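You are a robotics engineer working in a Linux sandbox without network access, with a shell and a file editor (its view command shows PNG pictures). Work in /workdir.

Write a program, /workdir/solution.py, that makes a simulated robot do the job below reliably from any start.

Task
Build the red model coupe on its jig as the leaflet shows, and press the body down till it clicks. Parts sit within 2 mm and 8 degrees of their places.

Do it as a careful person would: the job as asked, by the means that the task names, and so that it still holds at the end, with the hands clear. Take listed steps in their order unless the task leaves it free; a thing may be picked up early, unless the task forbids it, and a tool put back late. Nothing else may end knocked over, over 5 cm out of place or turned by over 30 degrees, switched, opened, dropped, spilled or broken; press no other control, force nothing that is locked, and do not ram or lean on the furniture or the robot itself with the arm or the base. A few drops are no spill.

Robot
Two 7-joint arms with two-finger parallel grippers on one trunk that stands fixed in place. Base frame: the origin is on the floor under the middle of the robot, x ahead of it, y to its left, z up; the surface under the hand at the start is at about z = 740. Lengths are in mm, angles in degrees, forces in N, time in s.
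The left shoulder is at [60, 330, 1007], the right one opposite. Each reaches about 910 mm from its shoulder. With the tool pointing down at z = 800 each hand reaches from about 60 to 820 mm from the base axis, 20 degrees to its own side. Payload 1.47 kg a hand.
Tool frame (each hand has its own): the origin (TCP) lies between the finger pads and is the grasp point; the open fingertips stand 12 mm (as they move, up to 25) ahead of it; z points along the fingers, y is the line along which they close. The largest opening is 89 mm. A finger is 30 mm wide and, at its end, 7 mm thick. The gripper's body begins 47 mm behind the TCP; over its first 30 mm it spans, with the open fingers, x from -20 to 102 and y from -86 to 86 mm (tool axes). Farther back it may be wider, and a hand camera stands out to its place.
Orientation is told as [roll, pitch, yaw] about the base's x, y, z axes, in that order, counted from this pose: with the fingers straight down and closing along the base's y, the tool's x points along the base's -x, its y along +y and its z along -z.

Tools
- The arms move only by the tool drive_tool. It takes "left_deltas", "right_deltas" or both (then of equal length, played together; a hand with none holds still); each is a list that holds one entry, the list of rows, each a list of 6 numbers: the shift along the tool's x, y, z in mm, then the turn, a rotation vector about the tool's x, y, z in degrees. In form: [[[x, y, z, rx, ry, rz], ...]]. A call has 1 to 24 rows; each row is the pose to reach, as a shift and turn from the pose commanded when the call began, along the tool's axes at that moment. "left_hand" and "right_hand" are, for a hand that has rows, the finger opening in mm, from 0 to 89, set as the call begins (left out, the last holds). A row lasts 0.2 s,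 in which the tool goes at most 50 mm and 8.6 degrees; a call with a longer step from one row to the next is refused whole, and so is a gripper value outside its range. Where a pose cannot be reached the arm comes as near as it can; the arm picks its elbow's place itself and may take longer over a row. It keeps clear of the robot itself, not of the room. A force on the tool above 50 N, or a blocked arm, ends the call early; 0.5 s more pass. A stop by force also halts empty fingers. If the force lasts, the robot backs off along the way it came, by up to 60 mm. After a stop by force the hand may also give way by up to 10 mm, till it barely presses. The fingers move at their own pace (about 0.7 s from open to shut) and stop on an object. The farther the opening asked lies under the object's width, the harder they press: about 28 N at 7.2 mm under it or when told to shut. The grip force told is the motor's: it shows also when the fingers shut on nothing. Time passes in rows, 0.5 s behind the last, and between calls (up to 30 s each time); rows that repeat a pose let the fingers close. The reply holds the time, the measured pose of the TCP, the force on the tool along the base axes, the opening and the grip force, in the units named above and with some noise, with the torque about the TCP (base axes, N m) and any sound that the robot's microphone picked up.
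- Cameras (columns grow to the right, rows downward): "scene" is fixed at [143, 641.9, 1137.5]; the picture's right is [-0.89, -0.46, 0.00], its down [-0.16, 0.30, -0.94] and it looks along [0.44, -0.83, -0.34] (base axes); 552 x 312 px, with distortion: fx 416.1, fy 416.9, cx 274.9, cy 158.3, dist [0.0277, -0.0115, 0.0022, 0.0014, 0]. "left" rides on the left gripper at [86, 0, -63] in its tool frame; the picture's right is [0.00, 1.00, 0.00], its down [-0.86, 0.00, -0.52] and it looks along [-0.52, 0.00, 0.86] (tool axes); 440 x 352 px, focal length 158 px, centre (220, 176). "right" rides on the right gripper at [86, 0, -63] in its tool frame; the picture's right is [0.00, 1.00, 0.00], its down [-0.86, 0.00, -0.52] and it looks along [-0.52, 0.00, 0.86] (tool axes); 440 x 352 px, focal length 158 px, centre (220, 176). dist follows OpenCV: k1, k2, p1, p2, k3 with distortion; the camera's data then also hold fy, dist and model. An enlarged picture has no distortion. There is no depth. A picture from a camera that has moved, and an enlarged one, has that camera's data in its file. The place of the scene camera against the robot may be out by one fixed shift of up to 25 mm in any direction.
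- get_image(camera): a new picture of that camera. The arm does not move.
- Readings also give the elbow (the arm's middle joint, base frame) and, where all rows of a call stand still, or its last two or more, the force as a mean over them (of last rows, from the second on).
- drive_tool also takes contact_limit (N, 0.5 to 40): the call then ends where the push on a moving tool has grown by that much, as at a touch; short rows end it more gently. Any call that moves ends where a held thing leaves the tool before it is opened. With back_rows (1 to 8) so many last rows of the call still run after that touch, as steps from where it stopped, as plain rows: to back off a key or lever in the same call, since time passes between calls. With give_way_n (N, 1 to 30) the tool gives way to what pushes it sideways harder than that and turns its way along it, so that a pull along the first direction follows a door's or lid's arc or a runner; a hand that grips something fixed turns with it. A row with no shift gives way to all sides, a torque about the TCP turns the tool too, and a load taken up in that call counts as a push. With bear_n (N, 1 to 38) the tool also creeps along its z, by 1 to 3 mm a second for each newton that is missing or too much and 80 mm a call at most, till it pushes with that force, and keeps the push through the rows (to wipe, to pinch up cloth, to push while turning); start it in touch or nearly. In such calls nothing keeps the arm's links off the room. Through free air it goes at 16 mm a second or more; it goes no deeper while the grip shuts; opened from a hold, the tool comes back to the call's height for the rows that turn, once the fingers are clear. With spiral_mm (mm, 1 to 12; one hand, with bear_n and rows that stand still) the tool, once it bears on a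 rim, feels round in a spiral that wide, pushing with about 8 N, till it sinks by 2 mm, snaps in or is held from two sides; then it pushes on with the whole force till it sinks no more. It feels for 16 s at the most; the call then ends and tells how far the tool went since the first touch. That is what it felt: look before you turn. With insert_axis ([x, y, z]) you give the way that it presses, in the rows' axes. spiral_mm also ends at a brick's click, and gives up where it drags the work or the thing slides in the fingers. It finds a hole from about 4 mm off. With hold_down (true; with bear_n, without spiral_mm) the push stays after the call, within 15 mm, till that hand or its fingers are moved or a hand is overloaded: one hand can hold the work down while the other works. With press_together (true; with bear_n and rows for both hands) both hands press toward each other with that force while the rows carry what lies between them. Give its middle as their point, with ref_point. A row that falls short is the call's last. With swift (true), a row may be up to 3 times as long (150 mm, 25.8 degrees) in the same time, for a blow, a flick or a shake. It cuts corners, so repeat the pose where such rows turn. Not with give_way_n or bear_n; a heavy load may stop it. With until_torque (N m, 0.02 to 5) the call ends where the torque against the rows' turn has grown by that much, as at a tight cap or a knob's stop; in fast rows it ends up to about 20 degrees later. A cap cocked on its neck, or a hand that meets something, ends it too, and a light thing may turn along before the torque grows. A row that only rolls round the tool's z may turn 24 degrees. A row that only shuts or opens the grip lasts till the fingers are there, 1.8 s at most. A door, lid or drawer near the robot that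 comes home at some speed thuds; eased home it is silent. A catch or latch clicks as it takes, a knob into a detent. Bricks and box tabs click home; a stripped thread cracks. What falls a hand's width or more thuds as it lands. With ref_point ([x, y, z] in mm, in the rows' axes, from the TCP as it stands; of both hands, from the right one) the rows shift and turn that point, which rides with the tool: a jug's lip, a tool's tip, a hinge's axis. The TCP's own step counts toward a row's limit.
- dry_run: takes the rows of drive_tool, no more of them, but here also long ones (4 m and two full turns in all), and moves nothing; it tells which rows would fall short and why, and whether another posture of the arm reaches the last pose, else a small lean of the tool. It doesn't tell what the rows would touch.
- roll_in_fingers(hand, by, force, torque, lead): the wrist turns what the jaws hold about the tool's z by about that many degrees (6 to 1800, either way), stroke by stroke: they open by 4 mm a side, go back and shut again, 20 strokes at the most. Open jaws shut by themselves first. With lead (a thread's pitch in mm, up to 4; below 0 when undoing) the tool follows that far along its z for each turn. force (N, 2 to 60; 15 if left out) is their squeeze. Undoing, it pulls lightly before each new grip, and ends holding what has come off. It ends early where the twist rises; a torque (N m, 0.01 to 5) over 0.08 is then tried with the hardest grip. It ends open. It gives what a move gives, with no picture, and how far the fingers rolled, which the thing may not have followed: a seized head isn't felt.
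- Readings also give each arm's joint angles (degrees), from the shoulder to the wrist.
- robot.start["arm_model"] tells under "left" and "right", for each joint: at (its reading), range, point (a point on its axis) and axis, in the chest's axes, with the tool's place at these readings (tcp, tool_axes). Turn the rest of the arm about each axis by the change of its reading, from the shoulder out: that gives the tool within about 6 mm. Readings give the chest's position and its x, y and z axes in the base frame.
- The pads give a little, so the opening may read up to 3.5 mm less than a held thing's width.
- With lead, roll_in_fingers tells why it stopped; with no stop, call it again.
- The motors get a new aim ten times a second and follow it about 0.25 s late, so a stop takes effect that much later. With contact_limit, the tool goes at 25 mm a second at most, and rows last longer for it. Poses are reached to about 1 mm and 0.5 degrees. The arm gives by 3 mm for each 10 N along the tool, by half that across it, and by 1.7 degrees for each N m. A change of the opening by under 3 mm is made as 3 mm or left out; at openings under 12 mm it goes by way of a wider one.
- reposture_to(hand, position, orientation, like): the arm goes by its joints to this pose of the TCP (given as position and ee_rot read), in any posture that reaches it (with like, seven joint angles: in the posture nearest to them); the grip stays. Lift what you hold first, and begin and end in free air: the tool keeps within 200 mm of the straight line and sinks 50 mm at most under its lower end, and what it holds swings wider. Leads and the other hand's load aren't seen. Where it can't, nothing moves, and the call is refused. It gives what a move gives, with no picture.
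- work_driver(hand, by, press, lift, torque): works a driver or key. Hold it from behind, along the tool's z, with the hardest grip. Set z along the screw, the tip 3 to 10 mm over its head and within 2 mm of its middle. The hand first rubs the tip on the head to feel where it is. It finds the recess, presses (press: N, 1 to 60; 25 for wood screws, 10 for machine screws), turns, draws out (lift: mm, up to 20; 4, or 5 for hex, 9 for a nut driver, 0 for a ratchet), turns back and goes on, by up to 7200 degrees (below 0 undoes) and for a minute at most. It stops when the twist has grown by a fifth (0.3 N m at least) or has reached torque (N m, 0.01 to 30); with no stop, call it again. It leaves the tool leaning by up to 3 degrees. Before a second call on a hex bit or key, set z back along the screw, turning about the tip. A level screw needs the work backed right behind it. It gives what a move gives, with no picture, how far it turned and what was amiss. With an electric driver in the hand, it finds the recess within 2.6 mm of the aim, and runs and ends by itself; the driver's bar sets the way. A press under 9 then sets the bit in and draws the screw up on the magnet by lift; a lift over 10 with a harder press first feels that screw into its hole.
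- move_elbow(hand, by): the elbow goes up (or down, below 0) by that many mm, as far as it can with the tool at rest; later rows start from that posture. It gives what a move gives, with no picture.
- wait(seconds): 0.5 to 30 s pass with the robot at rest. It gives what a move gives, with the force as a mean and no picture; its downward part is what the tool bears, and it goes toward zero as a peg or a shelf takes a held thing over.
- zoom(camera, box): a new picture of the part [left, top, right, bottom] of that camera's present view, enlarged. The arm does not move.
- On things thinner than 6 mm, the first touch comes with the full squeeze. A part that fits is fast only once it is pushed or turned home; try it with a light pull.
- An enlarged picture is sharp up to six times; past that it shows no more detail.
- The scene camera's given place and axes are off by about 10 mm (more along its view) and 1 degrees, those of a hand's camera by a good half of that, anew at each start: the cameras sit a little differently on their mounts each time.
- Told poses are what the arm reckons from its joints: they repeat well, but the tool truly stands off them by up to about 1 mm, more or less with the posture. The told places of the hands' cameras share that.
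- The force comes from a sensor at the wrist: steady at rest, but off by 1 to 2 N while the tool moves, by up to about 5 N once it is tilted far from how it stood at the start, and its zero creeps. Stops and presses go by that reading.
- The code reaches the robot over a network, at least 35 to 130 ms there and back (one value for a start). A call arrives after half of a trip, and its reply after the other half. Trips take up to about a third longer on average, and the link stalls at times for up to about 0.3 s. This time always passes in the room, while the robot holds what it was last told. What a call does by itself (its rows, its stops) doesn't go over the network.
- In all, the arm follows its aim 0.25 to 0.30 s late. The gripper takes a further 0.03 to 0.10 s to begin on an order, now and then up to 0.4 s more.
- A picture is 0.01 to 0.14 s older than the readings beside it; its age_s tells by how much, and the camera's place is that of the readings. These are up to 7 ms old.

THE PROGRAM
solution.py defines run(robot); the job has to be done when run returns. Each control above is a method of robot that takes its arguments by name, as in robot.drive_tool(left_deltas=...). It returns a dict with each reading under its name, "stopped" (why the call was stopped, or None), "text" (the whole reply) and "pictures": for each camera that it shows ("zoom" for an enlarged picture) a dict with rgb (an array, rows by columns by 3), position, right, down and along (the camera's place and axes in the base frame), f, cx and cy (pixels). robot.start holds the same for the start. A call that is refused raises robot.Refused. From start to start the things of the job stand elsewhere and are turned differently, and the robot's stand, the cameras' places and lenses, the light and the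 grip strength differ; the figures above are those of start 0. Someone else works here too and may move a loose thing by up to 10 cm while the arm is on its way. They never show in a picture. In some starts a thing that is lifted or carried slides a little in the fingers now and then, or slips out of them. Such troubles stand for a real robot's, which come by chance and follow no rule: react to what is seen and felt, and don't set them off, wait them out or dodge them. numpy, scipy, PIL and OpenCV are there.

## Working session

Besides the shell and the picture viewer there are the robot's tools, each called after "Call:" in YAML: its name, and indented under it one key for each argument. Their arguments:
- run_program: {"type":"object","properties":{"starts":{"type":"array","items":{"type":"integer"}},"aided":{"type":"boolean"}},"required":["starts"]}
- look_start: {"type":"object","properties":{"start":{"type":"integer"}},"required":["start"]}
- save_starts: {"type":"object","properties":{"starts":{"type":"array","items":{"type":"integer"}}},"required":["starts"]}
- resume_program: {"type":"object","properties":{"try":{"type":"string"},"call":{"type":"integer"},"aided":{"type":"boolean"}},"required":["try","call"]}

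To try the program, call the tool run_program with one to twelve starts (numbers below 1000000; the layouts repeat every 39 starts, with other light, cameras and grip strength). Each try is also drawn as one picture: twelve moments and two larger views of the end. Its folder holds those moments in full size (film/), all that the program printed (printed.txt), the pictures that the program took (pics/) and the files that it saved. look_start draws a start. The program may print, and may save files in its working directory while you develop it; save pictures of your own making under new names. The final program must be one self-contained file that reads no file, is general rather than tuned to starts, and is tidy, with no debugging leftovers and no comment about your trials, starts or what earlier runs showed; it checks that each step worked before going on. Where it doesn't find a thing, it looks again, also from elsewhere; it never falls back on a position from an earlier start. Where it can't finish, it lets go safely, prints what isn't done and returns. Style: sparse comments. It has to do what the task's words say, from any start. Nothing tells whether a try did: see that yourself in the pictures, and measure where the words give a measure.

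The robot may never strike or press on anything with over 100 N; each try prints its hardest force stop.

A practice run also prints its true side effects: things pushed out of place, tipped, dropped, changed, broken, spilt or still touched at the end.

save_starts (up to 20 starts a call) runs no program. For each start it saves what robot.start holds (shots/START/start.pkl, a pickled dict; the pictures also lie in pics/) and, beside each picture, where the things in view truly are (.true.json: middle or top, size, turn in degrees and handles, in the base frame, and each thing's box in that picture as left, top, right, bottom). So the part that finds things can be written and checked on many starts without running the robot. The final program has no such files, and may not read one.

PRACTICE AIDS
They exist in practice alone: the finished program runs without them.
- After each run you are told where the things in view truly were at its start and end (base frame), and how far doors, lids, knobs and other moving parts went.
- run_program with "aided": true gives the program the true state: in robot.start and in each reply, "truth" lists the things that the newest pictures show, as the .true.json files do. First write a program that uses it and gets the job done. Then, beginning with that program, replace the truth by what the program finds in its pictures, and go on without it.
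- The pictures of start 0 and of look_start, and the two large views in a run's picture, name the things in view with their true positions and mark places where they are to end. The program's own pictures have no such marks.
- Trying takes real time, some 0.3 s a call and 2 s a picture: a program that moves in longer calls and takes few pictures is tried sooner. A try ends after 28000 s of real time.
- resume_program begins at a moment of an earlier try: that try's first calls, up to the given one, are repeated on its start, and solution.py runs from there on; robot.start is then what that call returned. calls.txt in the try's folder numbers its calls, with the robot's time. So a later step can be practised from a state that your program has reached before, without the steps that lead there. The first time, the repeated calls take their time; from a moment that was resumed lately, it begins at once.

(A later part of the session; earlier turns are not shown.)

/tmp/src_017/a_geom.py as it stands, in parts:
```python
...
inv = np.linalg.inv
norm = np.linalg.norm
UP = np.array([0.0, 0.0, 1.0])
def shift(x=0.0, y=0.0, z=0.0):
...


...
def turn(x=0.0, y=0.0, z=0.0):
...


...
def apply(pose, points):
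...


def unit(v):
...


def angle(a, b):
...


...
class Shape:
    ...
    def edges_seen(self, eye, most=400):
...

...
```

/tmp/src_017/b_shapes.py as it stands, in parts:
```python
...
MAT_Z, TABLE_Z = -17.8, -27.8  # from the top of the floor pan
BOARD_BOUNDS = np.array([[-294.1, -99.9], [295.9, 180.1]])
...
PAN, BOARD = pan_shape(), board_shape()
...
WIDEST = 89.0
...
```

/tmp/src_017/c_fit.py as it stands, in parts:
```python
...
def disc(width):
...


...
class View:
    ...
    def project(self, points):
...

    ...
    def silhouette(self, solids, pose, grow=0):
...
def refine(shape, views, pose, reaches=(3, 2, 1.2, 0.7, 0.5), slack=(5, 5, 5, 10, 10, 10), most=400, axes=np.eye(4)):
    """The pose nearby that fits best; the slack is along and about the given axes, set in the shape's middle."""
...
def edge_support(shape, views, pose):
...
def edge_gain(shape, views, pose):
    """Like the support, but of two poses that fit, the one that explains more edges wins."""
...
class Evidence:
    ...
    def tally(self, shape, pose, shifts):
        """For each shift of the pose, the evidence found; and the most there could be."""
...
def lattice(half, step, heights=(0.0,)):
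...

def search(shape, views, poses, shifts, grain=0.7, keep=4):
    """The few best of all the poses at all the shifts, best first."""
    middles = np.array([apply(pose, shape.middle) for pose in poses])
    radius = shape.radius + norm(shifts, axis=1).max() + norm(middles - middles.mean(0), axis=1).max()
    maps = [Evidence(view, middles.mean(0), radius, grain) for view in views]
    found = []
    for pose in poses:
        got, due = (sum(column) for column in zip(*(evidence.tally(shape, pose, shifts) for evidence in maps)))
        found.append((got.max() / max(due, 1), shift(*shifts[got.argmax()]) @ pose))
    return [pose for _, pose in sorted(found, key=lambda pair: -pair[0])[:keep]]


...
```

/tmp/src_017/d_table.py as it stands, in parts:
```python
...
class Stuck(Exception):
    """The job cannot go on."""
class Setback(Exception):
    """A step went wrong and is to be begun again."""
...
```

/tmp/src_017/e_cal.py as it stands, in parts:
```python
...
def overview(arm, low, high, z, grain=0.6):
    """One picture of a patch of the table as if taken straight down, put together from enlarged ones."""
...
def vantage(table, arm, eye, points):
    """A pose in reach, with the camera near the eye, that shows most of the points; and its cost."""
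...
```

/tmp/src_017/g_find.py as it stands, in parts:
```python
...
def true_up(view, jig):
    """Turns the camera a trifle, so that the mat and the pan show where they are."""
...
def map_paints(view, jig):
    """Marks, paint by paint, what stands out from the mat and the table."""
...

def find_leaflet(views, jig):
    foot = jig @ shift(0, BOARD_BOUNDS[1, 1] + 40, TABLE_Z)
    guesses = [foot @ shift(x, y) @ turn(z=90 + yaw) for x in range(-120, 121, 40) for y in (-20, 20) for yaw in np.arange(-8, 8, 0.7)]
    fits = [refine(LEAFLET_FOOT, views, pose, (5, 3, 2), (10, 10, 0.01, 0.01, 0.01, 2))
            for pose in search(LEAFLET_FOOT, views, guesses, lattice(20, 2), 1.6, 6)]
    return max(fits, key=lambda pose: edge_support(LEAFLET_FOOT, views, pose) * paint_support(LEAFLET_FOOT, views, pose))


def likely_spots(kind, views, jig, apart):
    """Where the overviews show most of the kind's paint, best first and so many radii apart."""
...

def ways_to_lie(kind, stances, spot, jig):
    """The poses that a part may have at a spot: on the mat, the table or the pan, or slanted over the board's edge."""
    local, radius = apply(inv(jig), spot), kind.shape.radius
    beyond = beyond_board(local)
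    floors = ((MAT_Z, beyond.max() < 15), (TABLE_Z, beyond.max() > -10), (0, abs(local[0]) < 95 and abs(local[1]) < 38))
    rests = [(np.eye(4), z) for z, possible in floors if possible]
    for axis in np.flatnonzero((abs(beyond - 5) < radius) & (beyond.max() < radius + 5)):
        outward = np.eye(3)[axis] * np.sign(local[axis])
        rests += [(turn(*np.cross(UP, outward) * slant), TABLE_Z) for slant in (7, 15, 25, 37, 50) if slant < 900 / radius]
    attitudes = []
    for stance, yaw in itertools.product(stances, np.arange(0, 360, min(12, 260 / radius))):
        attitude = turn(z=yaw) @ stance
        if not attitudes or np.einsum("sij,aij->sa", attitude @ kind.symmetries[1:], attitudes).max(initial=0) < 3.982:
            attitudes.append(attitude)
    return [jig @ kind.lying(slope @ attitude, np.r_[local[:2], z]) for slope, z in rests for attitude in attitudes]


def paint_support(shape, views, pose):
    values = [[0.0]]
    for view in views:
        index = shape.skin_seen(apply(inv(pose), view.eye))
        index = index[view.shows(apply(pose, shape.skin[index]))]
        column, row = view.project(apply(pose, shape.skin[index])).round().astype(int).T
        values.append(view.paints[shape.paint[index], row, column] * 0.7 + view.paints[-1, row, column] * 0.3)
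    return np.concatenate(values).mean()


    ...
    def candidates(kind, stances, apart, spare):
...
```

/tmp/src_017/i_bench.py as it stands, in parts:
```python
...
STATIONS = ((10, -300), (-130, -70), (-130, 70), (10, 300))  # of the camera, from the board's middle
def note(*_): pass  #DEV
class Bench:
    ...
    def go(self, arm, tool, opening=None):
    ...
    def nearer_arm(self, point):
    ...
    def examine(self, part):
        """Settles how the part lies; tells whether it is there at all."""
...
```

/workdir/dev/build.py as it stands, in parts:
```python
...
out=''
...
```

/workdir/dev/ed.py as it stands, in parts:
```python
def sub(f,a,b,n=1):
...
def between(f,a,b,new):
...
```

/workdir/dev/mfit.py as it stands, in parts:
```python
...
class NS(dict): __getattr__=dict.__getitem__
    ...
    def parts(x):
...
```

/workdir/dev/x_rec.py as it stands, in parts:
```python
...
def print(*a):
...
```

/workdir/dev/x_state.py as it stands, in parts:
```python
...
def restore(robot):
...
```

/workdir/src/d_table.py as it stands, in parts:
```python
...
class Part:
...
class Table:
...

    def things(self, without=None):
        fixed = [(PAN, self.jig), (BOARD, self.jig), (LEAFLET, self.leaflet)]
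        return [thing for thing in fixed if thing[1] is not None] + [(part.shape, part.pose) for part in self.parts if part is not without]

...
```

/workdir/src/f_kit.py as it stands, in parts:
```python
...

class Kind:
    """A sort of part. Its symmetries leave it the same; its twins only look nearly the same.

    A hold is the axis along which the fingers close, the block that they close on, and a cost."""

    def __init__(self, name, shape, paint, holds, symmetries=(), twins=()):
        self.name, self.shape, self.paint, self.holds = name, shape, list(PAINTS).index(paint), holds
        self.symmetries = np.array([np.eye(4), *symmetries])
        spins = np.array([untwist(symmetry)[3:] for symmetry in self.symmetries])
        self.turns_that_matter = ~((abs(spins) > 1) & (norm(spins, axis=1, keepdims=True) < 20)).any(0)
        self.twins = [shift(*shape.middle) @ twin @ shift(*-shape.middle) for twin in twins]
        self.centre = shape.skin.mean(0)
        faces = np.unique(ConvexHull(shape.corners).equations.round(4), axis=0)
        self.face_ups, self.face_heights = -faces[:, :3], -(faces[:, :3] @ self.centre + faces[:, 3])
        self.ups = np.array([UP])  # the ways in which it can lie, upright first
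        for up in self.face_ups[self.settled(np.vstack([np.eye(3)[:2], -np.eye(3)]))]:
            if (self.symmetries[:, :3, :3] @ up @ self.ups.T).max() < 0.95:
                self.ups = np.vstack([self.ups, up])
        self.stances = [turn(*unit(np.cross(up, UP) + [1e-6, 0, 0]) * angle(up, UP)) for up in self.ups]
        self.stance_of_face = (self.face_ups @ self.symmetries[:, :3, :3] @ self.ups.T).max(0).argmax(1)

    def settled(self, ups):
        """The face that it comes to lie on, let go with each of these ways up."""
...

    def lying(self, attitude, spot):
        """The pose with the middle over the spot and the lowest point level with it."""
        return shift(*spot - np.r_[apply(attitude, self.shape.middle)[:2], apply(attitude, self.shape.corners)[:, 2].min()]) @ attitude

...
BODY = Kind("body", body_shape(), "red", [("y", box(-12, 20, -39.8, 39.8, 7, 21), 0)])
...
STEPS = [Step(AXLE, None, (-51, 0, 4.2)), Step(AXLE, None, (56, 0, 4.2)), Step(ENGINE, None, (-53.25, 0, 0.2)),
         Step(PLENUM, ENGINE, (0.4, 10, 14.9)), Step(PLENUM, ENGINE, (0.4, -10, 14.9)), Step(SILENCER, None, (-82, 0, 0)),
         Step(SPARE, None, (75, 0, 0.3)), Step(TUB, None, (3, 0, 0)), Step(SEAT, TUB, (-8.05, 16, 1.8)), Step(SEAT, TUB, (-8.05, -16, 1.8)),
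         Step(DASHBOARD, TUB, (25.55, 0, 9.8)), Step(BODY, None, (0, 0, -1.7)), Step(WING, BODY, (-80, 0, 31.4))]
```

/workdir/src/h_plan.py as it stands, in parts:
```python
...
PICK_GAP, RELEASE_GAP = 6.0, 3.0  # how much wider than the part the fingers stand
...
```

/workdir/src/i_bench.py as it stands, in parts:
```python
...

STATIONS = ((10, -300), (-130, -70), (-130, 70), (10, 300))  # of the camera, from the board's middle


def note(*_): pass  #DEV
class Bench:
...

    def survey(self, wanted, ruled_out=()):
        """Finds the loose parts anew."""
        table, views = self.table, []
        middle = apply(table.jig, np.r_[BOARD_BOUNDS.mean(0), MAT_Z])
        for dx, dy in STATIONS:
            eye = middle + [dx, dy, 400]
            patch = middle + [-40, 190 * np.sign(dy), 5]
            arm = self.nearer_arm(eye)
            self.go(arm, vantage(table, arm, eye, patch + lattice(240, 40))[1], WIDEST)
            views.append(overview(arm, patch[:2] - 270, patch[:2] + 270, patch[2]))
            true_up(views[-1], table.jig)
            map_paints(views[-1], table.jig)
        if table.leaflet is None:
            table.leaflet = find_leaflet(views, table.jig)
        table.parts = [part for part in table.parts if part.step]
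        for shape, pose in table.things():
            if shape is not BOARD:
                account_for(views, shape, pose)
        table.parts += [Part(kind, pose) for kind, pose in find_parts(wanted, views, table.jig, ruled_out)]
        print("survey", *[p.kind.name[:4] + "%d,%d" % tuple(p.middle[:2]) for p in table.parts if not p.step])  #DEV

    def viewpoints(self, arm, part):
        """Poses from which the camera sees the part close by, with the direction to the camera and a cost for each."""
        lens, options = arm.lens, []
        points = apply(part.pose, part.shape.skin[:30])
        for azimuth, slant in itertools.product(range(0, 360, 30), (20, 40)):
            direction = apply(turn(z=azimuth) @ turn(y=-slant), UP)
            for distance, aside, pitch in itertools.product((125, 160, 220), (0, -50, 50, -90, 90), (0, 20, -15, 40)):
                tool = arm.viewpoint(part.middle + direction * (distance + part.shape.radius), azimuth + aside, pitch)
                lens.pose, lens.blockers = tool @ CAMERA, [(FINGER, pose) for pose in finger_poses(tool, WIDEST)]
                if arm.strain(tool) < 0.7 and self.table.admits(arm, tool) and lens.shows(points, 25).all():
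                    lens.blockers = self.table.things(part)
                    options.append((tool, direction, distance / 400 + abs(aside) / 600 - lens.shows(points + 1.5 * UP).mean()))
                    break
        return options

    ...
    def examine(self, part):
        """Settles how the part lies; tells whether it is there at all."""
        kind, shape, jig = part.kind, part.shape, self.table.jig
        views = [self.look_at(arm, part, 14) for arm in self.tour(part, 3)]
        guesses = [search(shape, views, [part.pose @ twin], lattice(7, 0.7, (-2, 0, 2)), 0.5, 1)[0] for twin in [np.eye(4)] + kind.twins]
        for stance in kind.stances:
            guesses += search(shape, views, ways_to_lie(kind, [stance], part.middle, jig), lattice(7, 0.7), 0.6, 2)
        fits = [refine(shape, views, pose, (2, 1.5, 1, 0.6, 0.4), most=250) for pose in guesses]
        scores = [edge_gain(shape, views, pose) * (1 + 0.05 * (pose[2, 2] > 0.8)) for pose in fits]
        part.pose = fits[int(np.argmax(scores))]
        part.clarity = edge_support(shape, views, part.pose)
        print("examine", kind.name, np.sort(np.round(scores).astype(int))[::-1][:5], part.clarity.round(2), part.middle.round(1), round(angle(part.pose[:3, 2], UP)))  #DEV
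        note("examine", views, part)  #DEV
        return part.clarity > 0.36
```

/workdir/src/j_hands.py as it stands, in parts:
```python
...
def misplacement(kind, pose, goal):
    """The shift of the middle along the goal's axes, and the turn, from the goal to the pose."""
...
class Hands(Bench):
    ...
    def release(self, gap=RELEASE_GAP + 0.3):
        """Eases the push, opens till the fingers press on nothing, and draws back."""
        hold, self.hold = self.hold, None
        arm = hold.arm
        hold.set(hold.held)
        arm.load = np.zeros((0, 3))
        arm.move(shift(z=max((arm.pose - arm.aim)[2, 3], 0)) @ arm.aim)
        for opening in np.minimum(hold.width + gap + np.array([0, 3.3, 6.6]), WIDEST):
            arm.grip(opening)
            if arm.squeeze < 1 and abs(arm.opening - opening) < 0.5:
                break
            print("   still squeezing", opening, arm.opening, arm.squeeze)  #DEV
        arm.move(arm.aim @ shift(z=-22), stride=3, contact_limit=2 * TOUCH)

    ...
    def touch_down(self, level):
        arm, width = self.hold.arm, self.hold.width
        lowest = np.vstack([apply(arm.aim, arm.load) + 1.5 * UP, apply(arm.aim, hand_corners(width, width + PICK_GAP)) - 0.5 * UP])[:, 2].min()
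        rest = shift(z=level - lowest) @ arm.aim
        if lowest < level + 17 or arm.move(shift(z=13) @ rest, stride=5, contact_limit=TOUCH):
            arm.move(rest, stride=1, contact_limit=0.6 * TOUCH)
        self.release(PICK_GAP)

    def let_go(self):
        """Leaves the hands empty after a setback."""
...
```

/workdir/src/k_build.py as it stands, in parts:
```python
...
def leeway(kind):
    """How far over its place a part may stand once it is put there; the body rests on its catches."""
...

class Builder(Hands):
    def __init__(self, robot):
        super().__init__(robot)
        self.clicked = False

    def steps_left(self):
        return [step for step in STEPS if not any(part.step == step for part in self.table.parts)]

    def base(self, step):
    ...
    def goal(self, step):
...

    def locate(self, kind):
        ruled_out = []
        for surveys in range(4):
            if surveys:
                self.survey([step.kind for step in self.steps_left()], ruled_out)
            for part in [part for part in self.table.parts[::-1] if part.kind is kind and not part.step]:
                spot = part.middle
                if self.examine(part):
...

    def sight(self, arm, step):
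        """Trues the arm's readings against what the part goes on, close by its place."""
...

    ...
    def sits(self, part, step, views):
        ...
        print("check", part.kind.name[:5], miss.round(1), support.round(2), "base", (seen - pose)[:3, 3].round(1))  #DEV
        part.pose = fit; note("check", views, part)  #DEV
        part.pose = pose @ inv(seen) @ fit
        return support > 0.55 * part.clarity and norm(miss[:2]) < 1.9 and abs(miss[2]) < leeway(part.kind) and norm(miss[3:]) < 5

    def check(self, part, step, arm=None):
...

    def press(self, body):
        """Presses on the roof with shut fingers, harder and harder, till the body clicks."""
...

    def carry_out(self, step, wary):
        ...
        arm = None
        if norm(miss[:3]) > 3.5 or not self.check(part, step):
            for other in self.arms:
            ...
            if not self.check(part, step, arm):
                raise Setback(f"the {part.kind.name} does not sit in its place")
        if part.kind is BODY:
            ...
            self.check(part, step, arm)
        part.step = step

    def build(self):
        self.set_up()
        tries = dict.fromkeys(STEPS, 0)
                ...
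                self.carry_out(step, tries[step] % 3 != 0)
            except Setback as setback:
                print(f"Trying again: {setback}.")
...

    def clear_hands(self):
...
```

```bash
cd /workdir/dev && cat > e.py <<'E'
from ed import *
sub('j_hands.py','abs(arm.opening - opening) < 0.5','abs(arm.opening - opening) < 1')
sub('c_fit.py','''grain=0.7, keep=4):
    """The few best of all the poses at all the shifts, best first."""''','''grain=0.7, keep=4, lifts=None):
    """The few best of all the poses at all the shifts, best first; lifts(pose) adds a height to each shift."""''')
sub('c_fit.py','''        got, due = (sum(column) for column in zip(*(evidence.tally(shape, pose, shifts) for evidence in maps)))
        found.append((got.max() / max(due, 1), shift(*shifts[got.argmax()]) @ pose))''','''        moves = shifts + np.outer(lifts(pose), UP) if lifts else shifts
        got, due = (sum(column) for column in zip(*(evidence.tally(shape, pose, moves) for evidence in maps)))
        found.append((got.max() / max(due, 1), shift(*moves[got.argmax()]) @ pose))''')
sub('g_find.py','''def ways_to_lie(''','''def attitudes(kind, stances):
    """The stances at every yaw that makes a difference."""
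    found = []
    for stance, yaw in itertools.product(stances, np.arange(0, 360, min(12, 260 / kind.shape.radius))):
        attitude = turn(z=yaw) @ stance
        if not found or np.einsum("sij,aij->sa", attitude @ kind.symmetries[1:], found).max(initial=0) < 3.982:
            found.append(attitude)
    return found


def ways_to_lie(''')
between('g_find.py','    attitudes = []\n','def paint_support','''    return [jig @ kind.lying(slope @ attitude, np.r_[local[:2], z]) for attitude in attitudes(kind, stances) for slope, z in rests]


def fits_on_heap(kind, spot, views, things, level):
    """Likely poses of a part that lies near the spot, at any slant, on whatever is there."""
    shape, corner, shifts = kind.shape, spot[:2] - 120, lattice(8, 1.3)
    cloud = np.vstack([apply(pose, other.cloud) for other, pose in things])
    relief = np.full((240, 240), level, np.float32)
    np.maximum.at(relief, tuple((cloud[:, :2] - corner).clip(0, 239).astype(int).T), cloud[:, 2])
    relief = cv2.morphologyEx(relief, cv2.MORPH_CLOSE, disc(7))

    def lifts(pose):
        points = apply(pose, shape.cloud[::len(shape.cloud) // 120])
        return (relief[tuple((points[:, None, :2] + shifts[:, :2] - corner).astype(int).T)] - points[:, 2]).max(1)

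    slopes = [turn(*apply(turn(z=way), [slant, 0, 0])) for slant in range(0, 50, 14) for way in np.arange(0, 360, 840 / max(slant, 1))]
    top = np.r_[spot[:2], relief[110:130, 110:130].max()]
    poses = [kind.lying(slope @ attitude, top) for attitude in attitudes(kind, kind.stances) for slope in slopes]
    steepest = copy.copy(max(views, key=lambda view: unit(view.eye - spot)[2]))
    steepest.blockers, steepest.source = [], None
    poses = search(shape, views, search(shape, [steepest], poses, shifts, 1.0, 250, lifts), lattice(2, 1, (-2, 0, 2, 4)), 0.8, 14)
    return [refine(shape, views, pose, (3, 2, 1.5, 1, 0.6), most=200) for pose in poses]


''')
sub('d_table.py','''    def things(self''','''    def loose(self, kind):
        return [part for part in self.parts[::-1] if part.kind is kind and not part.step]

    def near_car(self, point):
        return (abs(apply(inv(self.jig), point)[:2]) < (125, 75)).all()

    def things(self''')
sub('i_bench.py','''    def survey(self, wanted, ruled_out=()):
        """Finds the loose parts anew."""
        table, views = self.table, []
        middle = apply(table.jig, np.r_[BOARD_BOUNDS.mean(0), MAT_Z])
        for dx, dy in STATIONS:
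            eye = middle + [dx, dy, 400]
            patch = middle + [-40, 190 * np.sign(dy), 5]
            arm = self.nearer_arm(eye)
            self.go(arm, vantage(table, arm, eye, patch + lattice(240, 40))[1], WIDEST)
            views.append(overview(arm, patch[:2] - 270, patch[:2] + 270, patch[2]))
            true_up(views[-1], table.jig)
            map_paints(views[-1], table.jig)
''','''    def look_down(self, eye, patch, half):
        arm = self.nearer_arm(eye)
        self.go(arm, vantage(self.table, arm, eye, patch + lattice(half - 30, 40))[1], WIDEST)
        view = overview(arm, patch[:2] - half, patch[:2] + half, patch[2])
        true_up(view, self.table.jig)
        map_paints(view, self.table.jig)
        return view

    def survey(self, wanted, ruled_out=()):
        """Finds the loose parts anew."""
        table = self.table
        middle = apply(table.jig, np.r_[BOARD_BOUNDS.mean(0), MAT_Z])
        views = [self.look_down(middle + [dx, dy, 400], middle + [-40, 190 * np.sign(dy), 5], 270) for dx, dy in STATIONS]
''')
sub('i_bench.py','''    def viewpoints(self''','''    def rummage(self, kind, last_seen):
        """Yields what may be a part of this kind that has fallen onto the car or close by it."""
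        table, shape = self.table, kind.shape
        middle = apply(table.jig, 10 * UP)
        views = [self.look_down(middle + [dx, dy, 250], middle, 170) for dx, dy in ((10, -90), (-90, 0), (10, 90))]
        for view, (other, pose) in itertools.product(views, table.things()):
            if other is not BOARD:
                discount(view, other, pose, kind.paint)
        spots = [spot for spot in likely_spots(kind, views, table.jig @ shift(z=25), 16 / shape.radius) if table.near_car(spot)]
        for spot in spots[:2] + sorted(spots[2:], key=lambda spot: norm((spot - last_seen)[:2]))[:16]:
            pose = max(fits_on_heap(kind, spot, views, table.things(), table.level), key=lambda fit: edge_gain(shape, views, fit))
            print("rummage", spot.round(), apply(pose, shape.middle).round(), round(edge_gain(shape, views, pose)), edge_support(shape, views, pose).round(2))  #DEV
            if edge_support(shape, views, pose) > 0.45:
                table.parts.append(Part(kind, pose))
                yield table.parts[-1]

    def viewpoints(self''')
sub('g_find.py','''def find_leaflet(''','''def discount(view, shape, pose, paint):
    """Lets a known thing's own edges and paint count for less, so that what lies on it stands out."""
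    index = shape.edges_seen(apply(inv(pose), view.eye), len(shape.points))
    for pixel in view.project(apply(pose, shape.points[index])).round().astype(int).tolist():
        cv2.circle(view.credit, pixel, 1, 0.4, -1)
    own = view.silhouette(shape.solids, pose, 2)
    view.paints[paint, own] *= 1 - 0.7 * view.paints[paint, own].sum() / max(own.sum(), 1)
    view.blockers.append((shape, shift(z=-1.0) @ pose))


def find_leaflet(''')
sub('i_bench.py','''        scores = [edge_gain(shape, views, pose) * (1 +''','''        if max(edge_gain(shape, views, pose) for pose in fits) < 2 * LEAST_GAIN:
            fits += fits_on_heap(kind, part.middle, views, self.table.things(part), self.table.level)
        scores = [edge_gain(shape, views, pose) * (1 +''')
sub('i_bench.py','return part.clarity > 0.36','return part.clarity > 0.4 and max(scores) > LEAST_GAIN')
sub('i_bench.py','''board's middle
''','''board's middle
LEAST_GAIN = 60  # of a part that is truly there, over three close views
''')
between('k_build.py','    def locate(self','    def sight(self','''    def candidates(self, kind):
        """What may be a part of this kind: where it was last seen, on the car, and anywhere on the table."""
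        table, ruled_out = self.table, []
        last_seen = next((part.middle for part in table.loose(kind)), np.zeros(3))
        yield from table.loose(kind)[:1]
        for surveys in range(3):
            if surveys == (0 if table.near_car(last_seen) else 1):
                yield from self.rummage(kind, last_seen)
            self.survey([step.kind for step in self.steps_left()], ruled_out)
            for part in table.loose(kind):
                ruled_out.append((kind, part.middle))
                yield part

    def locate(self, kind):
        for part in self.candidates(kind):
            if self.examine(part):
                return part
            self.table.parts.remove(part)
        raise Stuck(f"no {kind.name} was found")

''')
sub('k_build.py','''        part.pose = fit; note("check", views, part)  #DEV
        part.pose = pose @ inv(seen) @ fit
        return support > 0.55 * part.clarity and norm(miss[:2]) < 1.9 and abs(miss[2]) < leeway(part.kind) and norm(miss[3:]) < 5
''','''        was, part.pose = part.pose, fit; note("check", views, part); part.pose = was  #DEV
        if support < 0.6 * part.clarity or not in_place(part.kind, miss):
            return False
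        part.pose = pose @ inv(seen) @ fit
        return True
''')
sub('k_build.py','''class Builder(''','''def in_place(kind, miss):
    return norm(miss[:2]) < 1.9 and abs(miss[2]) < leeway(kind) and norm(miss[3:]) < 6


class Builder(''')
sub('k_build.py','''    def press(self, body):''','''    def review(self):
        """Looks over the fitted parts that still show; one that was knocked out of place counts as loose again."""
        fitted = sorted((part for part in self.table.parts if part.step), key=lambda part: STEPS.index(part.step))
        for part in [part for part in fitted if part.kind is BODY] or fitted:
            if part.step and not self.check(part, part.step):
                was = part.pose, part.clarity
                found = self.examine(part)
                if in_place(part.kind, misplacement(part.kind, part.pose, self.goal(part.step))) or not found and part.clarity > 0.45:
                    part.pose, part.clarity = was
                    continue
                print(f"The {part.kind.name} is out of its place.")
                for other in [part] + [other for other in fitted if other.step and other.step.base is part.kind]:
                    other.step = None
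                self.table.parts.sort(key=lambda other: other is part)

    def press(self, body):''')
sub('k_build.py','''                raise Setback(f"the {part.kind.name} does not sit in its place")''','''                self.review()
                raise Setback(f"the {part.kind.name} does not sit in its place")''')
sub('k_build.py','''        part.step = step
''','''        part.step = step
        if [left.kind for left in self.steps_left()[:1]] == [BODY]:
            self.review()
''')
E
python3 e.py && python3 mkres.py 017_start5 431 && cat > x_t.py <<'E'
def run(robot):
    b,part=restore(robot)
    for p in b.table.parts: p.clarity=.65
    b.set_up=lambda:None
    try: b.build(); print('is built')
    except (Stuck,Setback) as e: print('Not done',e)
    b.clear_hands()
E
cd .. && python3 dev/build.py dev/x_state.py dev/x_t.py dev/x_rec.py
```

```text
check seat 431
```

Call:
resume_program:
  try: "017_start5"
  call: 431

```text
start 5: the program ran to its end; ended at 1507 s after 436 calls; force stops 0; side effects: none; picture: runs/021_start5/film.png
truly, at the start (base frame, mm): wheel set middle [437.0, 143.0, 753.0], turned 166.0 degrees; wheel set middle [688.0, 17.0, 763.0], turned 122.0 degrees; engine block middle [690.0, 115.0, 760.0], turned 14.0 degrees; intake plenum middle [756.0, 112.0, 754.0], turned -166.0 degrees; intake plenum middle [782.0, 29.0, 754.0], turned 73.0 degrees; rear silencer middle [512.0, -107.0, 751.0], turned 110.0 degrees; spare wheel middle [590.0, -218.0, 754.0], turned -96.0 degrees; cockpit tub middle [701.0, -369.0, 760.0], turned -144.0 degrees; tan bucket seat middle [663.0, -475.0, 756.0], turned 3.0 degrees; tan bucket seat middle [560.0, -171.0, 766.0], turned 170.0 degrees; cockpit dashboard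 middle [597.0, -410.0, 757.0], turned 144.0 degrees; rear wing middle [506.0, -261.0, 749.0], turned -114.0 degrees; coupe body middle [742.0, -145.0, 770.0], turned -90.0 degrees; black floor pan middle [630.0, -145.0, 769.0], turned -90.0 degrees; coupe project board middle [670.0, -145.0, 753.0], turned -90.0 degrees
truly, at the end (base frame, mm): wheel set middle [631.0, -200.0, 772.0], turned 90.0 degrees; wheel set middle [630.0, -93.0, 772.0], turned 90.0 degrees; engine block middle [630.0, -90.0, 778.0], turned -90.0 degrees; intake plenum middle [621.0, -91.0, 787.0], turned -90.0 degrees; intake plenum middle [640.0, -91.0, 787.0], turned 90.0 degrees; rear silencer middle [631.0, -62.0, 774.0], turned -90.0 degrees; spare wheel middle [630.0, -219.0, 772.0], turned -55.0 degrees; cockpit tub middle [630.0, -147.0, 778.0], turned -90.0 degrees; tan bucket seat middle [646.0, -135.0, 786.0], turned -90.0 degrees; tan bucket seat middle [614.0, -135.0, 786.0], turned -90.0 degrees; cockpit dashboard middle [631.0, -169.0, 785.0], turned -91.0 degrees; rear wing middle [631.0, -63.0, 804.0], turned -91.0 degrees; coupe body middle [630.0, -145.0, 786.0], turned -91.0 degrees; folded blue t-shirt middle [604.0, 552.0, 771.0], turned -89.0 degrees; folded blue t-shirt middle [613.0, 557.0, 750.0], turned -91.0 degrees
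[435] is built
```

```bash
cd /workdir && grep -v -E "straight" runs/021_start5/log.txt | tr -s ' ' | cut -c1-110 | head -40; tail -1 runs/021_start5/log.txt
```

```text
[1] ===== seat
[12] examine seat [-17 -20 -27 -30 -35] 0.29 [ 645.8 -134.8 757.6] 90
[34] rummage [ 644. -165. 790.] [ 646. -170. 776.] 117 0.54
[47] examine seat [147 -22 -30 -76 -78] 0.57 [ 646. -169.6 775.8] 126
[47] pick right cost 12.5 w18 lean 22 spare 0.0 True
[51] pre [ 0.1 0.3 -0. ] 0.69
[54] grip 19.2 18.1 [-0.1 0.2 0.1] [0.7 0.6 0.5]
[55] set down 11.3 [435. 6. 739.] 55.0
[59] hand [-1.2 0.3 0.5] [-1.5 0.4 -0.5] 0.7
[60] said ['stopped in row 15 (right hand): touch'] [1.2 0.4 0.8]
[63] ===== seat
[75] examine seat [-57 -57 -58 -83 -89] 0.28 [435.2 1.4 748. ] 80
[131] survey body741,-144 dash597,-410 seat433,-7 seat663,-474 wing506,-261
[142] examine seat [213 213 213 10 -39] 0.59 [ 662.6 -474. 755.8] 0
[142] pick right cost 1.0 w14 lean 0 spare 0.0 True
[145] pre [ 0.4 0.2 -0. ] 0.66
[148] grip 13.2 13.6 [ 0.1 -0.1 0. ] [ 0.3 0.4 -0.3]
[152] sight [-0. 0. 0.1] 472 0.73
[153] hand [-0.8 -0.1 0.3] [-0.4 0.1 -0.4] 0.61
[157] said ['stopped in row 9 (right hand): touch'] [-0.1 0.5 0. ]
[159] hand [ 0. -0. -0.2] [-0. 1.2 -0.5] 0.64
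[159] miss 0.0 [ 0.4 0.7 1.2 0. -1.4 0.3] [-0.1 0.5 0. ]
[169] check seat [-0.4 0.2 -0. 0.2 -0.2 0.8] 0.61 base [ 0.1 -0.3 0. ]
[169] ===== seat
[180] examine seat [230 230 229 -28 -72] 0.62 [433.1 -7.6 755.4] 0
[180] pick right cost 1.4 w14 lean 0 spare 0.0 True
[185] pre [ 0. 0.2 -0. ] 0.64
[188] grip 13.2 13.6 [-0. -0.1 0.5] [0.1 0.5 0. ]
[193] sight [ 0.3 -0.1 -0.1] 403 0.67
[194] hand [ 0. -0.2 0.1] [-0.1 1.3 -0.6] 0.62
[200] hand [-0. 0.1 -0.3] [0.3 4. 0. ] 0.66
[200] miss 0.0 [ 0.7 0. -0.2 0.3 -4. 0.1] [0. 0.5 0.7]
[212] check seat [-0.1 -0.1 -0. 0.1 -0.1 1.3] 0.6 base [-0.1 -0.2 0.1]
[212] ===== dashboard
[223] examine dashboard [234 234 234 155 137] 0.68 [ 596.8 -409.9 757. ] 0
[223] pick right cost 0.9 w12 lean 0 spare 0.0 True
[227] pre [-0.1 0.1 0. ] 0.65
[230] grip 12.0 12.100000000000001 [-0.1 -0.2 0.1] [0.1 0.6 0.1]
[237] sight [-0.1 -0. 0.6] 319 0.71
[238] hand [-0. 0.2 -0.3] [-0. 0.2 -0.6] 0.6
[436] cpu 101
```

```bash
cd /workdir/dev && cat > e.py <<'E'
from ed import *
sub('f_kit.py','''[turn(*unit(np.cross(up, UP) + [1e-6, 0, 0]) * angle(up, UP)) for up in self.ups]''','[righting(up) for up in self.ups]')
sub('f_kit.py','''class Kind:''','''def righting(up):
    """The least turn that makes this direction point up."""
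    return turn(*unit(np.cross(up, UP) + [1e-6, 0, 0]) * angle(up, UP))


class Kind:''')
sub('f_kit.py','''    def lying(self''','''    def toppled(self, pose):
        """The pose that it tips into when it is let go on a level top."""
        foot = min(apply(pose, self.shape.corners), key=lambda corner: corner[2])
        return shift(*foot) @ righting(pose[:3, :3] @ self.face_ups[self.settled(pose[2, :3])]) @ shift(*-foot) @ pose

    def lying(self''')
sub('j_hands.py','''        arm, width = self.hold.arm, self.hold.width
''','''        arm, part, width = self.hold.arm, self.hold.part, self.hold.width
''')
sub('j_hands.py','''        self.release(PICK_GAP)
''','''        self.release(PICK_GAP)
        part.pose = part.kind.toppled(part.pose)
''')
sub('k_build.py','''        if norm(miss[:3]) > 3.5 or not self.check(part, step):''','''        if not (norm(miss[:3]) < 3.5 and self.check(part, step) or in_place(part.kind, miss)):''')
sub('k_build.py','''            except Setback as setback:''','''            except (Setback, self.refusal) as setback:''')
sub('k_build.py','''        self.clicked = False
''','''        self.refusal = robot.Refused
        self.clicked = False
''')
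E
python3 e.py && cd .. && python3 dev/build.py dev/x_rec.py
```

```text
(no output)
```

Call:
run_program:
  starts: [1,11,9,10,12,13,14,15,18,19,6]

```text
start 1: the simulator could not run this start; take another

start 11: the program ran to its end; ended at 1192 s after 607 calls; force stops 0; side effects: none; picture: runs/022_start11/film.png
truly, at the start (base frame, mm): wheel set middle [606.0, 144.0, 763.0], turned 91.0 degrees; wheel set middle [641.0, 18.0, 763.0], turned 167.0 degrees; engine block middle [508.0, -88.0, 754.0], turned -55.0 degrees; intake plenum middle [733.0, 120.0, 754.0], turned 30.0 degrees; intake plenum middle [736.0, 5.0, 754.0], turned 107.0 degrees; rear silencer middle [681.0, 189.0, 746.0], turned -140.0 degrees; spare wheel middle [531.0, -323.0, 754.0], turned 126.0 degrees; cockpit tub middle [773.0, -382.0, 760.0], turned 150.0 degrees; tan bucket seat middle [767.0, -476.0, 756.0], turned -57.0 degrees; tan bucket seat middle [553.0, -140.0, 766.0], turned -153.0 degrees; cockpit dashboard middle [543.0, -464.0, 747.0], turned 95.0 degrees; rear wing middle [662.0, -383.0, 756.0], turned 0.0 degrees; coupe body middle [773.0, -170.0, 770.0], turned 86.0 degrees; black floor pan middle [630.0, -145.0, 769.0], turned -90.0 degrees; coupe project board middle [670.0, -145.0, 753.0], turned -90.0 degrees
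truly, at the end (base frame, mm): wheel set middle [630.0, -93.0, 772.0], turned 90.0 degrees; wheel set middle [630.0, -200.0, 772.0], turned 90.0 degrees; engine block middle [631.0, -90.0, 778.0], turned -91.0 degrees; intake plenum middle [621.0, -90.0, 787.0], turned 90.0 degrees; intake plenum middle [641.0, -91.0, 787.0], turned 89.0 degrees; rear silencer middle [681.0, 189.0, 746.0], turned -140.0 degrees; spare wheel middle [531.0, -323.0, 754.0], turned 126.0 degrees; cockpit tub middle [773.0, -382.0, 760.0], turned 150.0 degrees; tan bucket seat middle [767.0, -476.0, 756.0], turned -57.0 degrees; tan bucket seat middle [553.0, -140.0, 766.0], turned -153.0 degrees; cockpit dashboard middle [543.0, -464.0, 747.0], turned 95.0 degrees; rear wing middle [662.0, -383.0, 756.0], turned 0.0 degrees; coupe body middle [773.0, -170.0, 770.0], turned 86.0 degrees; folded blue t-shirt middle [604.0, 552.0, 771.0], turned -89.0 degrees; folded blue t-shirt middle [613.0, 557.0, 750.0], turned -91.0 degrees
[604] Not done: no silencer was found. Still to be fitted: silencer, spare wheel, tub, seat, seat, dashboard, body, wing.

start 9: the simulator could not run this start; take another

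start 10: the simulator could not run this start; take another

start 12: the simulator could not run this start; take another

start 13: the simulator could not run this start; take another

start 14: the simulator could not run this start; take another

start 15: the program ran to its end; ended at 1477 s after 719 calls; force stops 0; side effects: none; picture: runs/022_start15/film.png
truly, at the start (base frame, mm): wheel set middle [556.0, 190.0, 758.0], turned 138.0 degrees; wheel set middle [390.0, 34.0, 753.0], turned -171.0 degrees; engine block middle [457.0, -124.0, 751.0], turned -150.0 degrees; intake plenum middle [651.0, 208.0, 751.0], turned 82.0 degrees; intake plenum middle [756.0, 41.0, 754.0], turned 8.0 degrees; rear silencer middle [492.0, -28.0, 756.0], turned -111.0 degrees; spare wheel middle [456.0, -249.0, 744.0], turned -19.0 degrees; cockpit tub middle [698.0, -335.0, 760.0], turned -90.0 degrees; tan bucket seat middle [758.0, -380.0, 766.0], turned 112.0 degrees; tan bucket seat middle [461.0, -178.0, 756.0], turned 180.0 degrees; cockpit dashboard middle [502.0, -417.0, 753.0], turned -20.0 degrees; rear wing middle [617.0, -290.0, 756.0], turned 161.0 degrees; coupe body middle [717.0, -112.0, 770.0], turned 88.0 degrees; black floor pan middle [580.0, -95.0, 769.0], turned -90.0 degrees; coupe project board middle [620.0, -95.0, 753.0], turned -90.0 degrees
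truly, at the end (base frame, mm): wheel set middle [580.0, -150.0, 772.0], turned -90.0 degrees; wheel set middle [579.0, -43.0, 772.0], turned 90.0 degrees; engine block middle [580.0, -40.0, 778.0], turned -90.0 degrees; intake plenum middle [590.0, -40.0, 787.0], turned 91.0 degrees; intake plenum middle [570.0, -40.0, 787.0], turned 90.0 degrees; rear silencer middle [580.0, -12.0, 774.0], turned -90.0 degrees; spare wheel middle [580.0, -168.0, 772.0], turned -110.0 degrees; cockpit tub middle [580.0, -97.0, 778.0], turned -90.0 degrees; tan bucket seat middle [596.0, -85.0, 786.0], turned -90.0 degrees; tan bucket seat middle [564.0, -85.0, 786.0], turned -91.0 degrees; cockpit dashboard middle [580.0, -119.0, 785.0], turned -91.0 degrees; rear wing middle [579.0, -13.0, 804.0], turned -90.0 degrees; coupe body middle [580.0, -95.0, 786.0], turned -90.0 degrees; folded blue t-shirt middle [554.0, 602.0, 771.0], turned -89.0 degrees; folded blue t-shirt middle [563.0, 607.0, 750.0], turned -91.0 degrees
[718] The coupe is built and its body has clicked home.

start 18: the simulator could not run this start; take another

start 19: the program ran to its end; ended at 2063 s after 1008 calls; force stops 0; side effects: none; picture: runs/022_start19/film.png
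truly, at the start (base frame, mm): wheel set middle [469.0, 270.0, 758.0], turned 161.0 degrees; wheel set middle [759.0, 313.0, 759.0], turned 127.0 degrees; engine block middle [597.0, 340.0, 750.0], turned 96.0 degrees; intake plenum middle [664.0, 234.0, 754.0], turned -67.0 degrees; intake plenum middle [754.0, 170.0, 754.0], turned -69.0 degrees; rear silencer middle [653.0, 129.0, 756.0], turned 56.0 degrees; spare wheel middle [535.0, -48.0, 754.0], turned 124.0 degrees; cockpit tub middle [722.0, -261.0, 760.0], turned -118.0 degrees; tan bucket seat middle [459.0, -252.0, 756.0], turned -7.0 degrees; tan bucket seat middle [629.0, -315.0, 756.0], turned 153.0 degrees; cockpit dashboard middle [528.0, -317.0, 747.0], turned -146.0 degrees; rear wing middle [496.0, -9.0, 756.0], turned -3.0 degrees; coupe body middle [692.0, 5.0, 770.0], turned -90.0 degrees; black floor pan middle [580.0, 5.0, 769.0], turned -90.0 degrees; coupe project board middle [620.0, 5.0, 753.0], turned -90.0 degrees
truly, at the end (base frame, mm): wheel set middle [580.0, 58.0, 772.0], turned 90.0 degrees; wheel set middle [578.0, -49.0, 772.0], turned 90.0 degrees; engine block middle [580.0, 60.0, 778.0], turned -91.0 degrees; intake plenum middle [570.0, 60.0, 787.0], turned -90.0 degrees; intake plenum middle [590.0, 60.0, 787.0], turned -91.0 degrees; rear silencer middle [581.0, 89.0, 774.0], turned -91.0 degrees; spare wheel middle [579.0, -68.0, 772.0], turned -132.0 degrees; cockpit tub middle [580.0, 4.0, 778.0], turned -90.0 degrees; tan bucket seat middle [563.0, 16.0, 786.0], turned -90.0 degrees; tan bucket seat middle [595.0, 15.0, 786.0], turned -90.0 degrees; cockpit dashboard middle [579.0, -18.0, 785.0], turned -90.0 degrees; rear wing middle [580.0, 87.0, 804.0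], turned -90.0 degrees; coupe body middle [580.0, 5.0, 786.0], turned -90.0 degrees; folded blue t-shirt middle [554.0, 702.0, 771.0], turned -89.0 degrees; folded blue t-shirt middle [563.0, 707.0, 750.0], turned -91.0 degrees
[1007] The coupe is built and its body has clicked home.

start 6: the program ran to its end; ended at 1640 s after 816 calls; force stops 0; side effects: none; picture: runs/022_start6/film.png
truly, at the start (base frame, mm): wheel set middle [548.0, 239.0, 763.0], turned -90.0 degrees; wheel set middle [618.0, 133.0, 763.0], turned -50.0 degrees; engine block middle [625.0, 243.0, 760.0], turned 149.0 degrees; intake plenum middle [684.0, 275.0, 754.0], turned -90.0 degrees; intake plenum middle [756.0, 224.0, 754.0], turned 127.0 degrees; rear silencer middle [506.0, 2.0, 756.0], turned 120.0 degrees; spare wheel middle [575.0, -147.0, 754.0], turned -19.0 degrees; cockpit tub middle [714.0, -310.0, 757.0], turned 22.0 degrees; tan bucket seat middle [458.0, -280.0, 756.0], turned 131.0 degrees; tan bucket seat middle [464.0, 126.0, 756.0], turned 90.0 degrees; cockpit dashboard middle [562.0, -212.0, 757.0], turned 174.0 degrees; rear wing middle [459.0, -99.0, 749.0], turned -158.0 degrees; coupe body middle [692.0, 5.0, 770.0], turned -90.0 degrees; black floor pan middle [580.0, 5.0, 769.0], turned -90.0 degrees; coupe project board middle [620.0, 5.0, 753.0], turned -90.0 degrees
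truly, at the end (base frame, mm): wheel set middle [579.0, 57.0, 772.0], turned -90.0 degrees; wheel set middle [581.0, -50.0, 772.0], turned 90.0 degrees; engine block middle [580.0, 59.0, 778.0], turned -90.0 degrees; intake plenum middle [570.0, 58.0, 787.0], turned -91.0 degrees; intake plenum middle [590.0, 59.0, 787.0], turned 89.0 degrees; rear silencer middle [580.0, 88.0, 774.0], turned -89.0 degrees; spare wheel middle [580.0, -69.0, 772.0], turned -6.0 degrees; cockpit tub middle [580.0, 3.0, 778.0], turned -90.0 degrees; tan bucket seat middle [563.0, 14.0, 786.0], turned -90.0 degrees; tan bucket seat middle [595.0, 14.0, 786.0], turned -90.0 degrees; cockpit dashboard middle [579.0, -20.0, 785.0], turned -90.0 degrees; rear wing middle [579.0, 86.0, 804.0], turned -90.0 degrees; coupe body middle [580.0, 4.0, 786.0], turned -90.0 degrees; folded blue t-shirt middle [555.0, 702.0, 771.0], turned -89.0 degrees; folded blue t-shirt middle [563.0, 707.0, 750.0], turned -91.0 degrees
[815] The coupe is built and its body has clicked home.
```

```bash
cd /workdir; ls -d runs/022*; for d in runs/022*; do echo $d $(ls $d | tr '\n' ' ') $(ls $d/pics 2>/dev/null | wc -l); done; df -h /workdir /tmp | cat; du -sh runs; free -m; cat /sys/fs/cgroup/memory.max /sys/fs/cgroup/memory.peak /sys/fs/cgroup/memory.events 2>/dev/null; tail -qn1 runs/022*/log.txt
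```

```text
runs/022_start1
runs/022_start10
runs/022_start11
runs/022_start12
runs/022_start13
runs/022_start14
runs/022_start15
runs/022_start18
runs/022_start19
runs/022_start6
runs/022_start9
runs/022_start1 pics printed.txt solution.py 140
runs/022_start10 pics printed.txt solution.py 136
runs/022_start11 calls.txt film film.png log.txt pics printed.txt record.pkl solution.py 776
runs/022_start12 pics printed.txt solution.py 146
runs/022_start13 pics printed.txt solution.py 148
runs/022_start14 pics printed.txt solution.py 146
runs/022_start15 calls.txt film film.png log.txt pics printed.txt record.pkl solution.py 620
runs/022_start18 pics printed.txt solution.py 146
runs/022_start19 calls.txt film film.png log.txt pics printed.txt record.pkl solution.py 952
runs/022_start6 calls.txt film film.png log.txt pics printed.txt record.pkl solution.py 770
runs/022_start9 pics printed.txt solution.py 146
Filesystem      Size  Used Avail Use% Mounted on
/dev/vda        252G  3.9G   78G   5% /
/dev/vda        252G  3.9G   78G   5% /
2.4G	runs
               total        used        free      shared  buff/cache   available
Mem:            3984         313        3745          13          99        3671
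Swap:              0           0           0
[607] cpu 673
[719] cpu 229
[1008] cpu 316
[816] cpu 245
```

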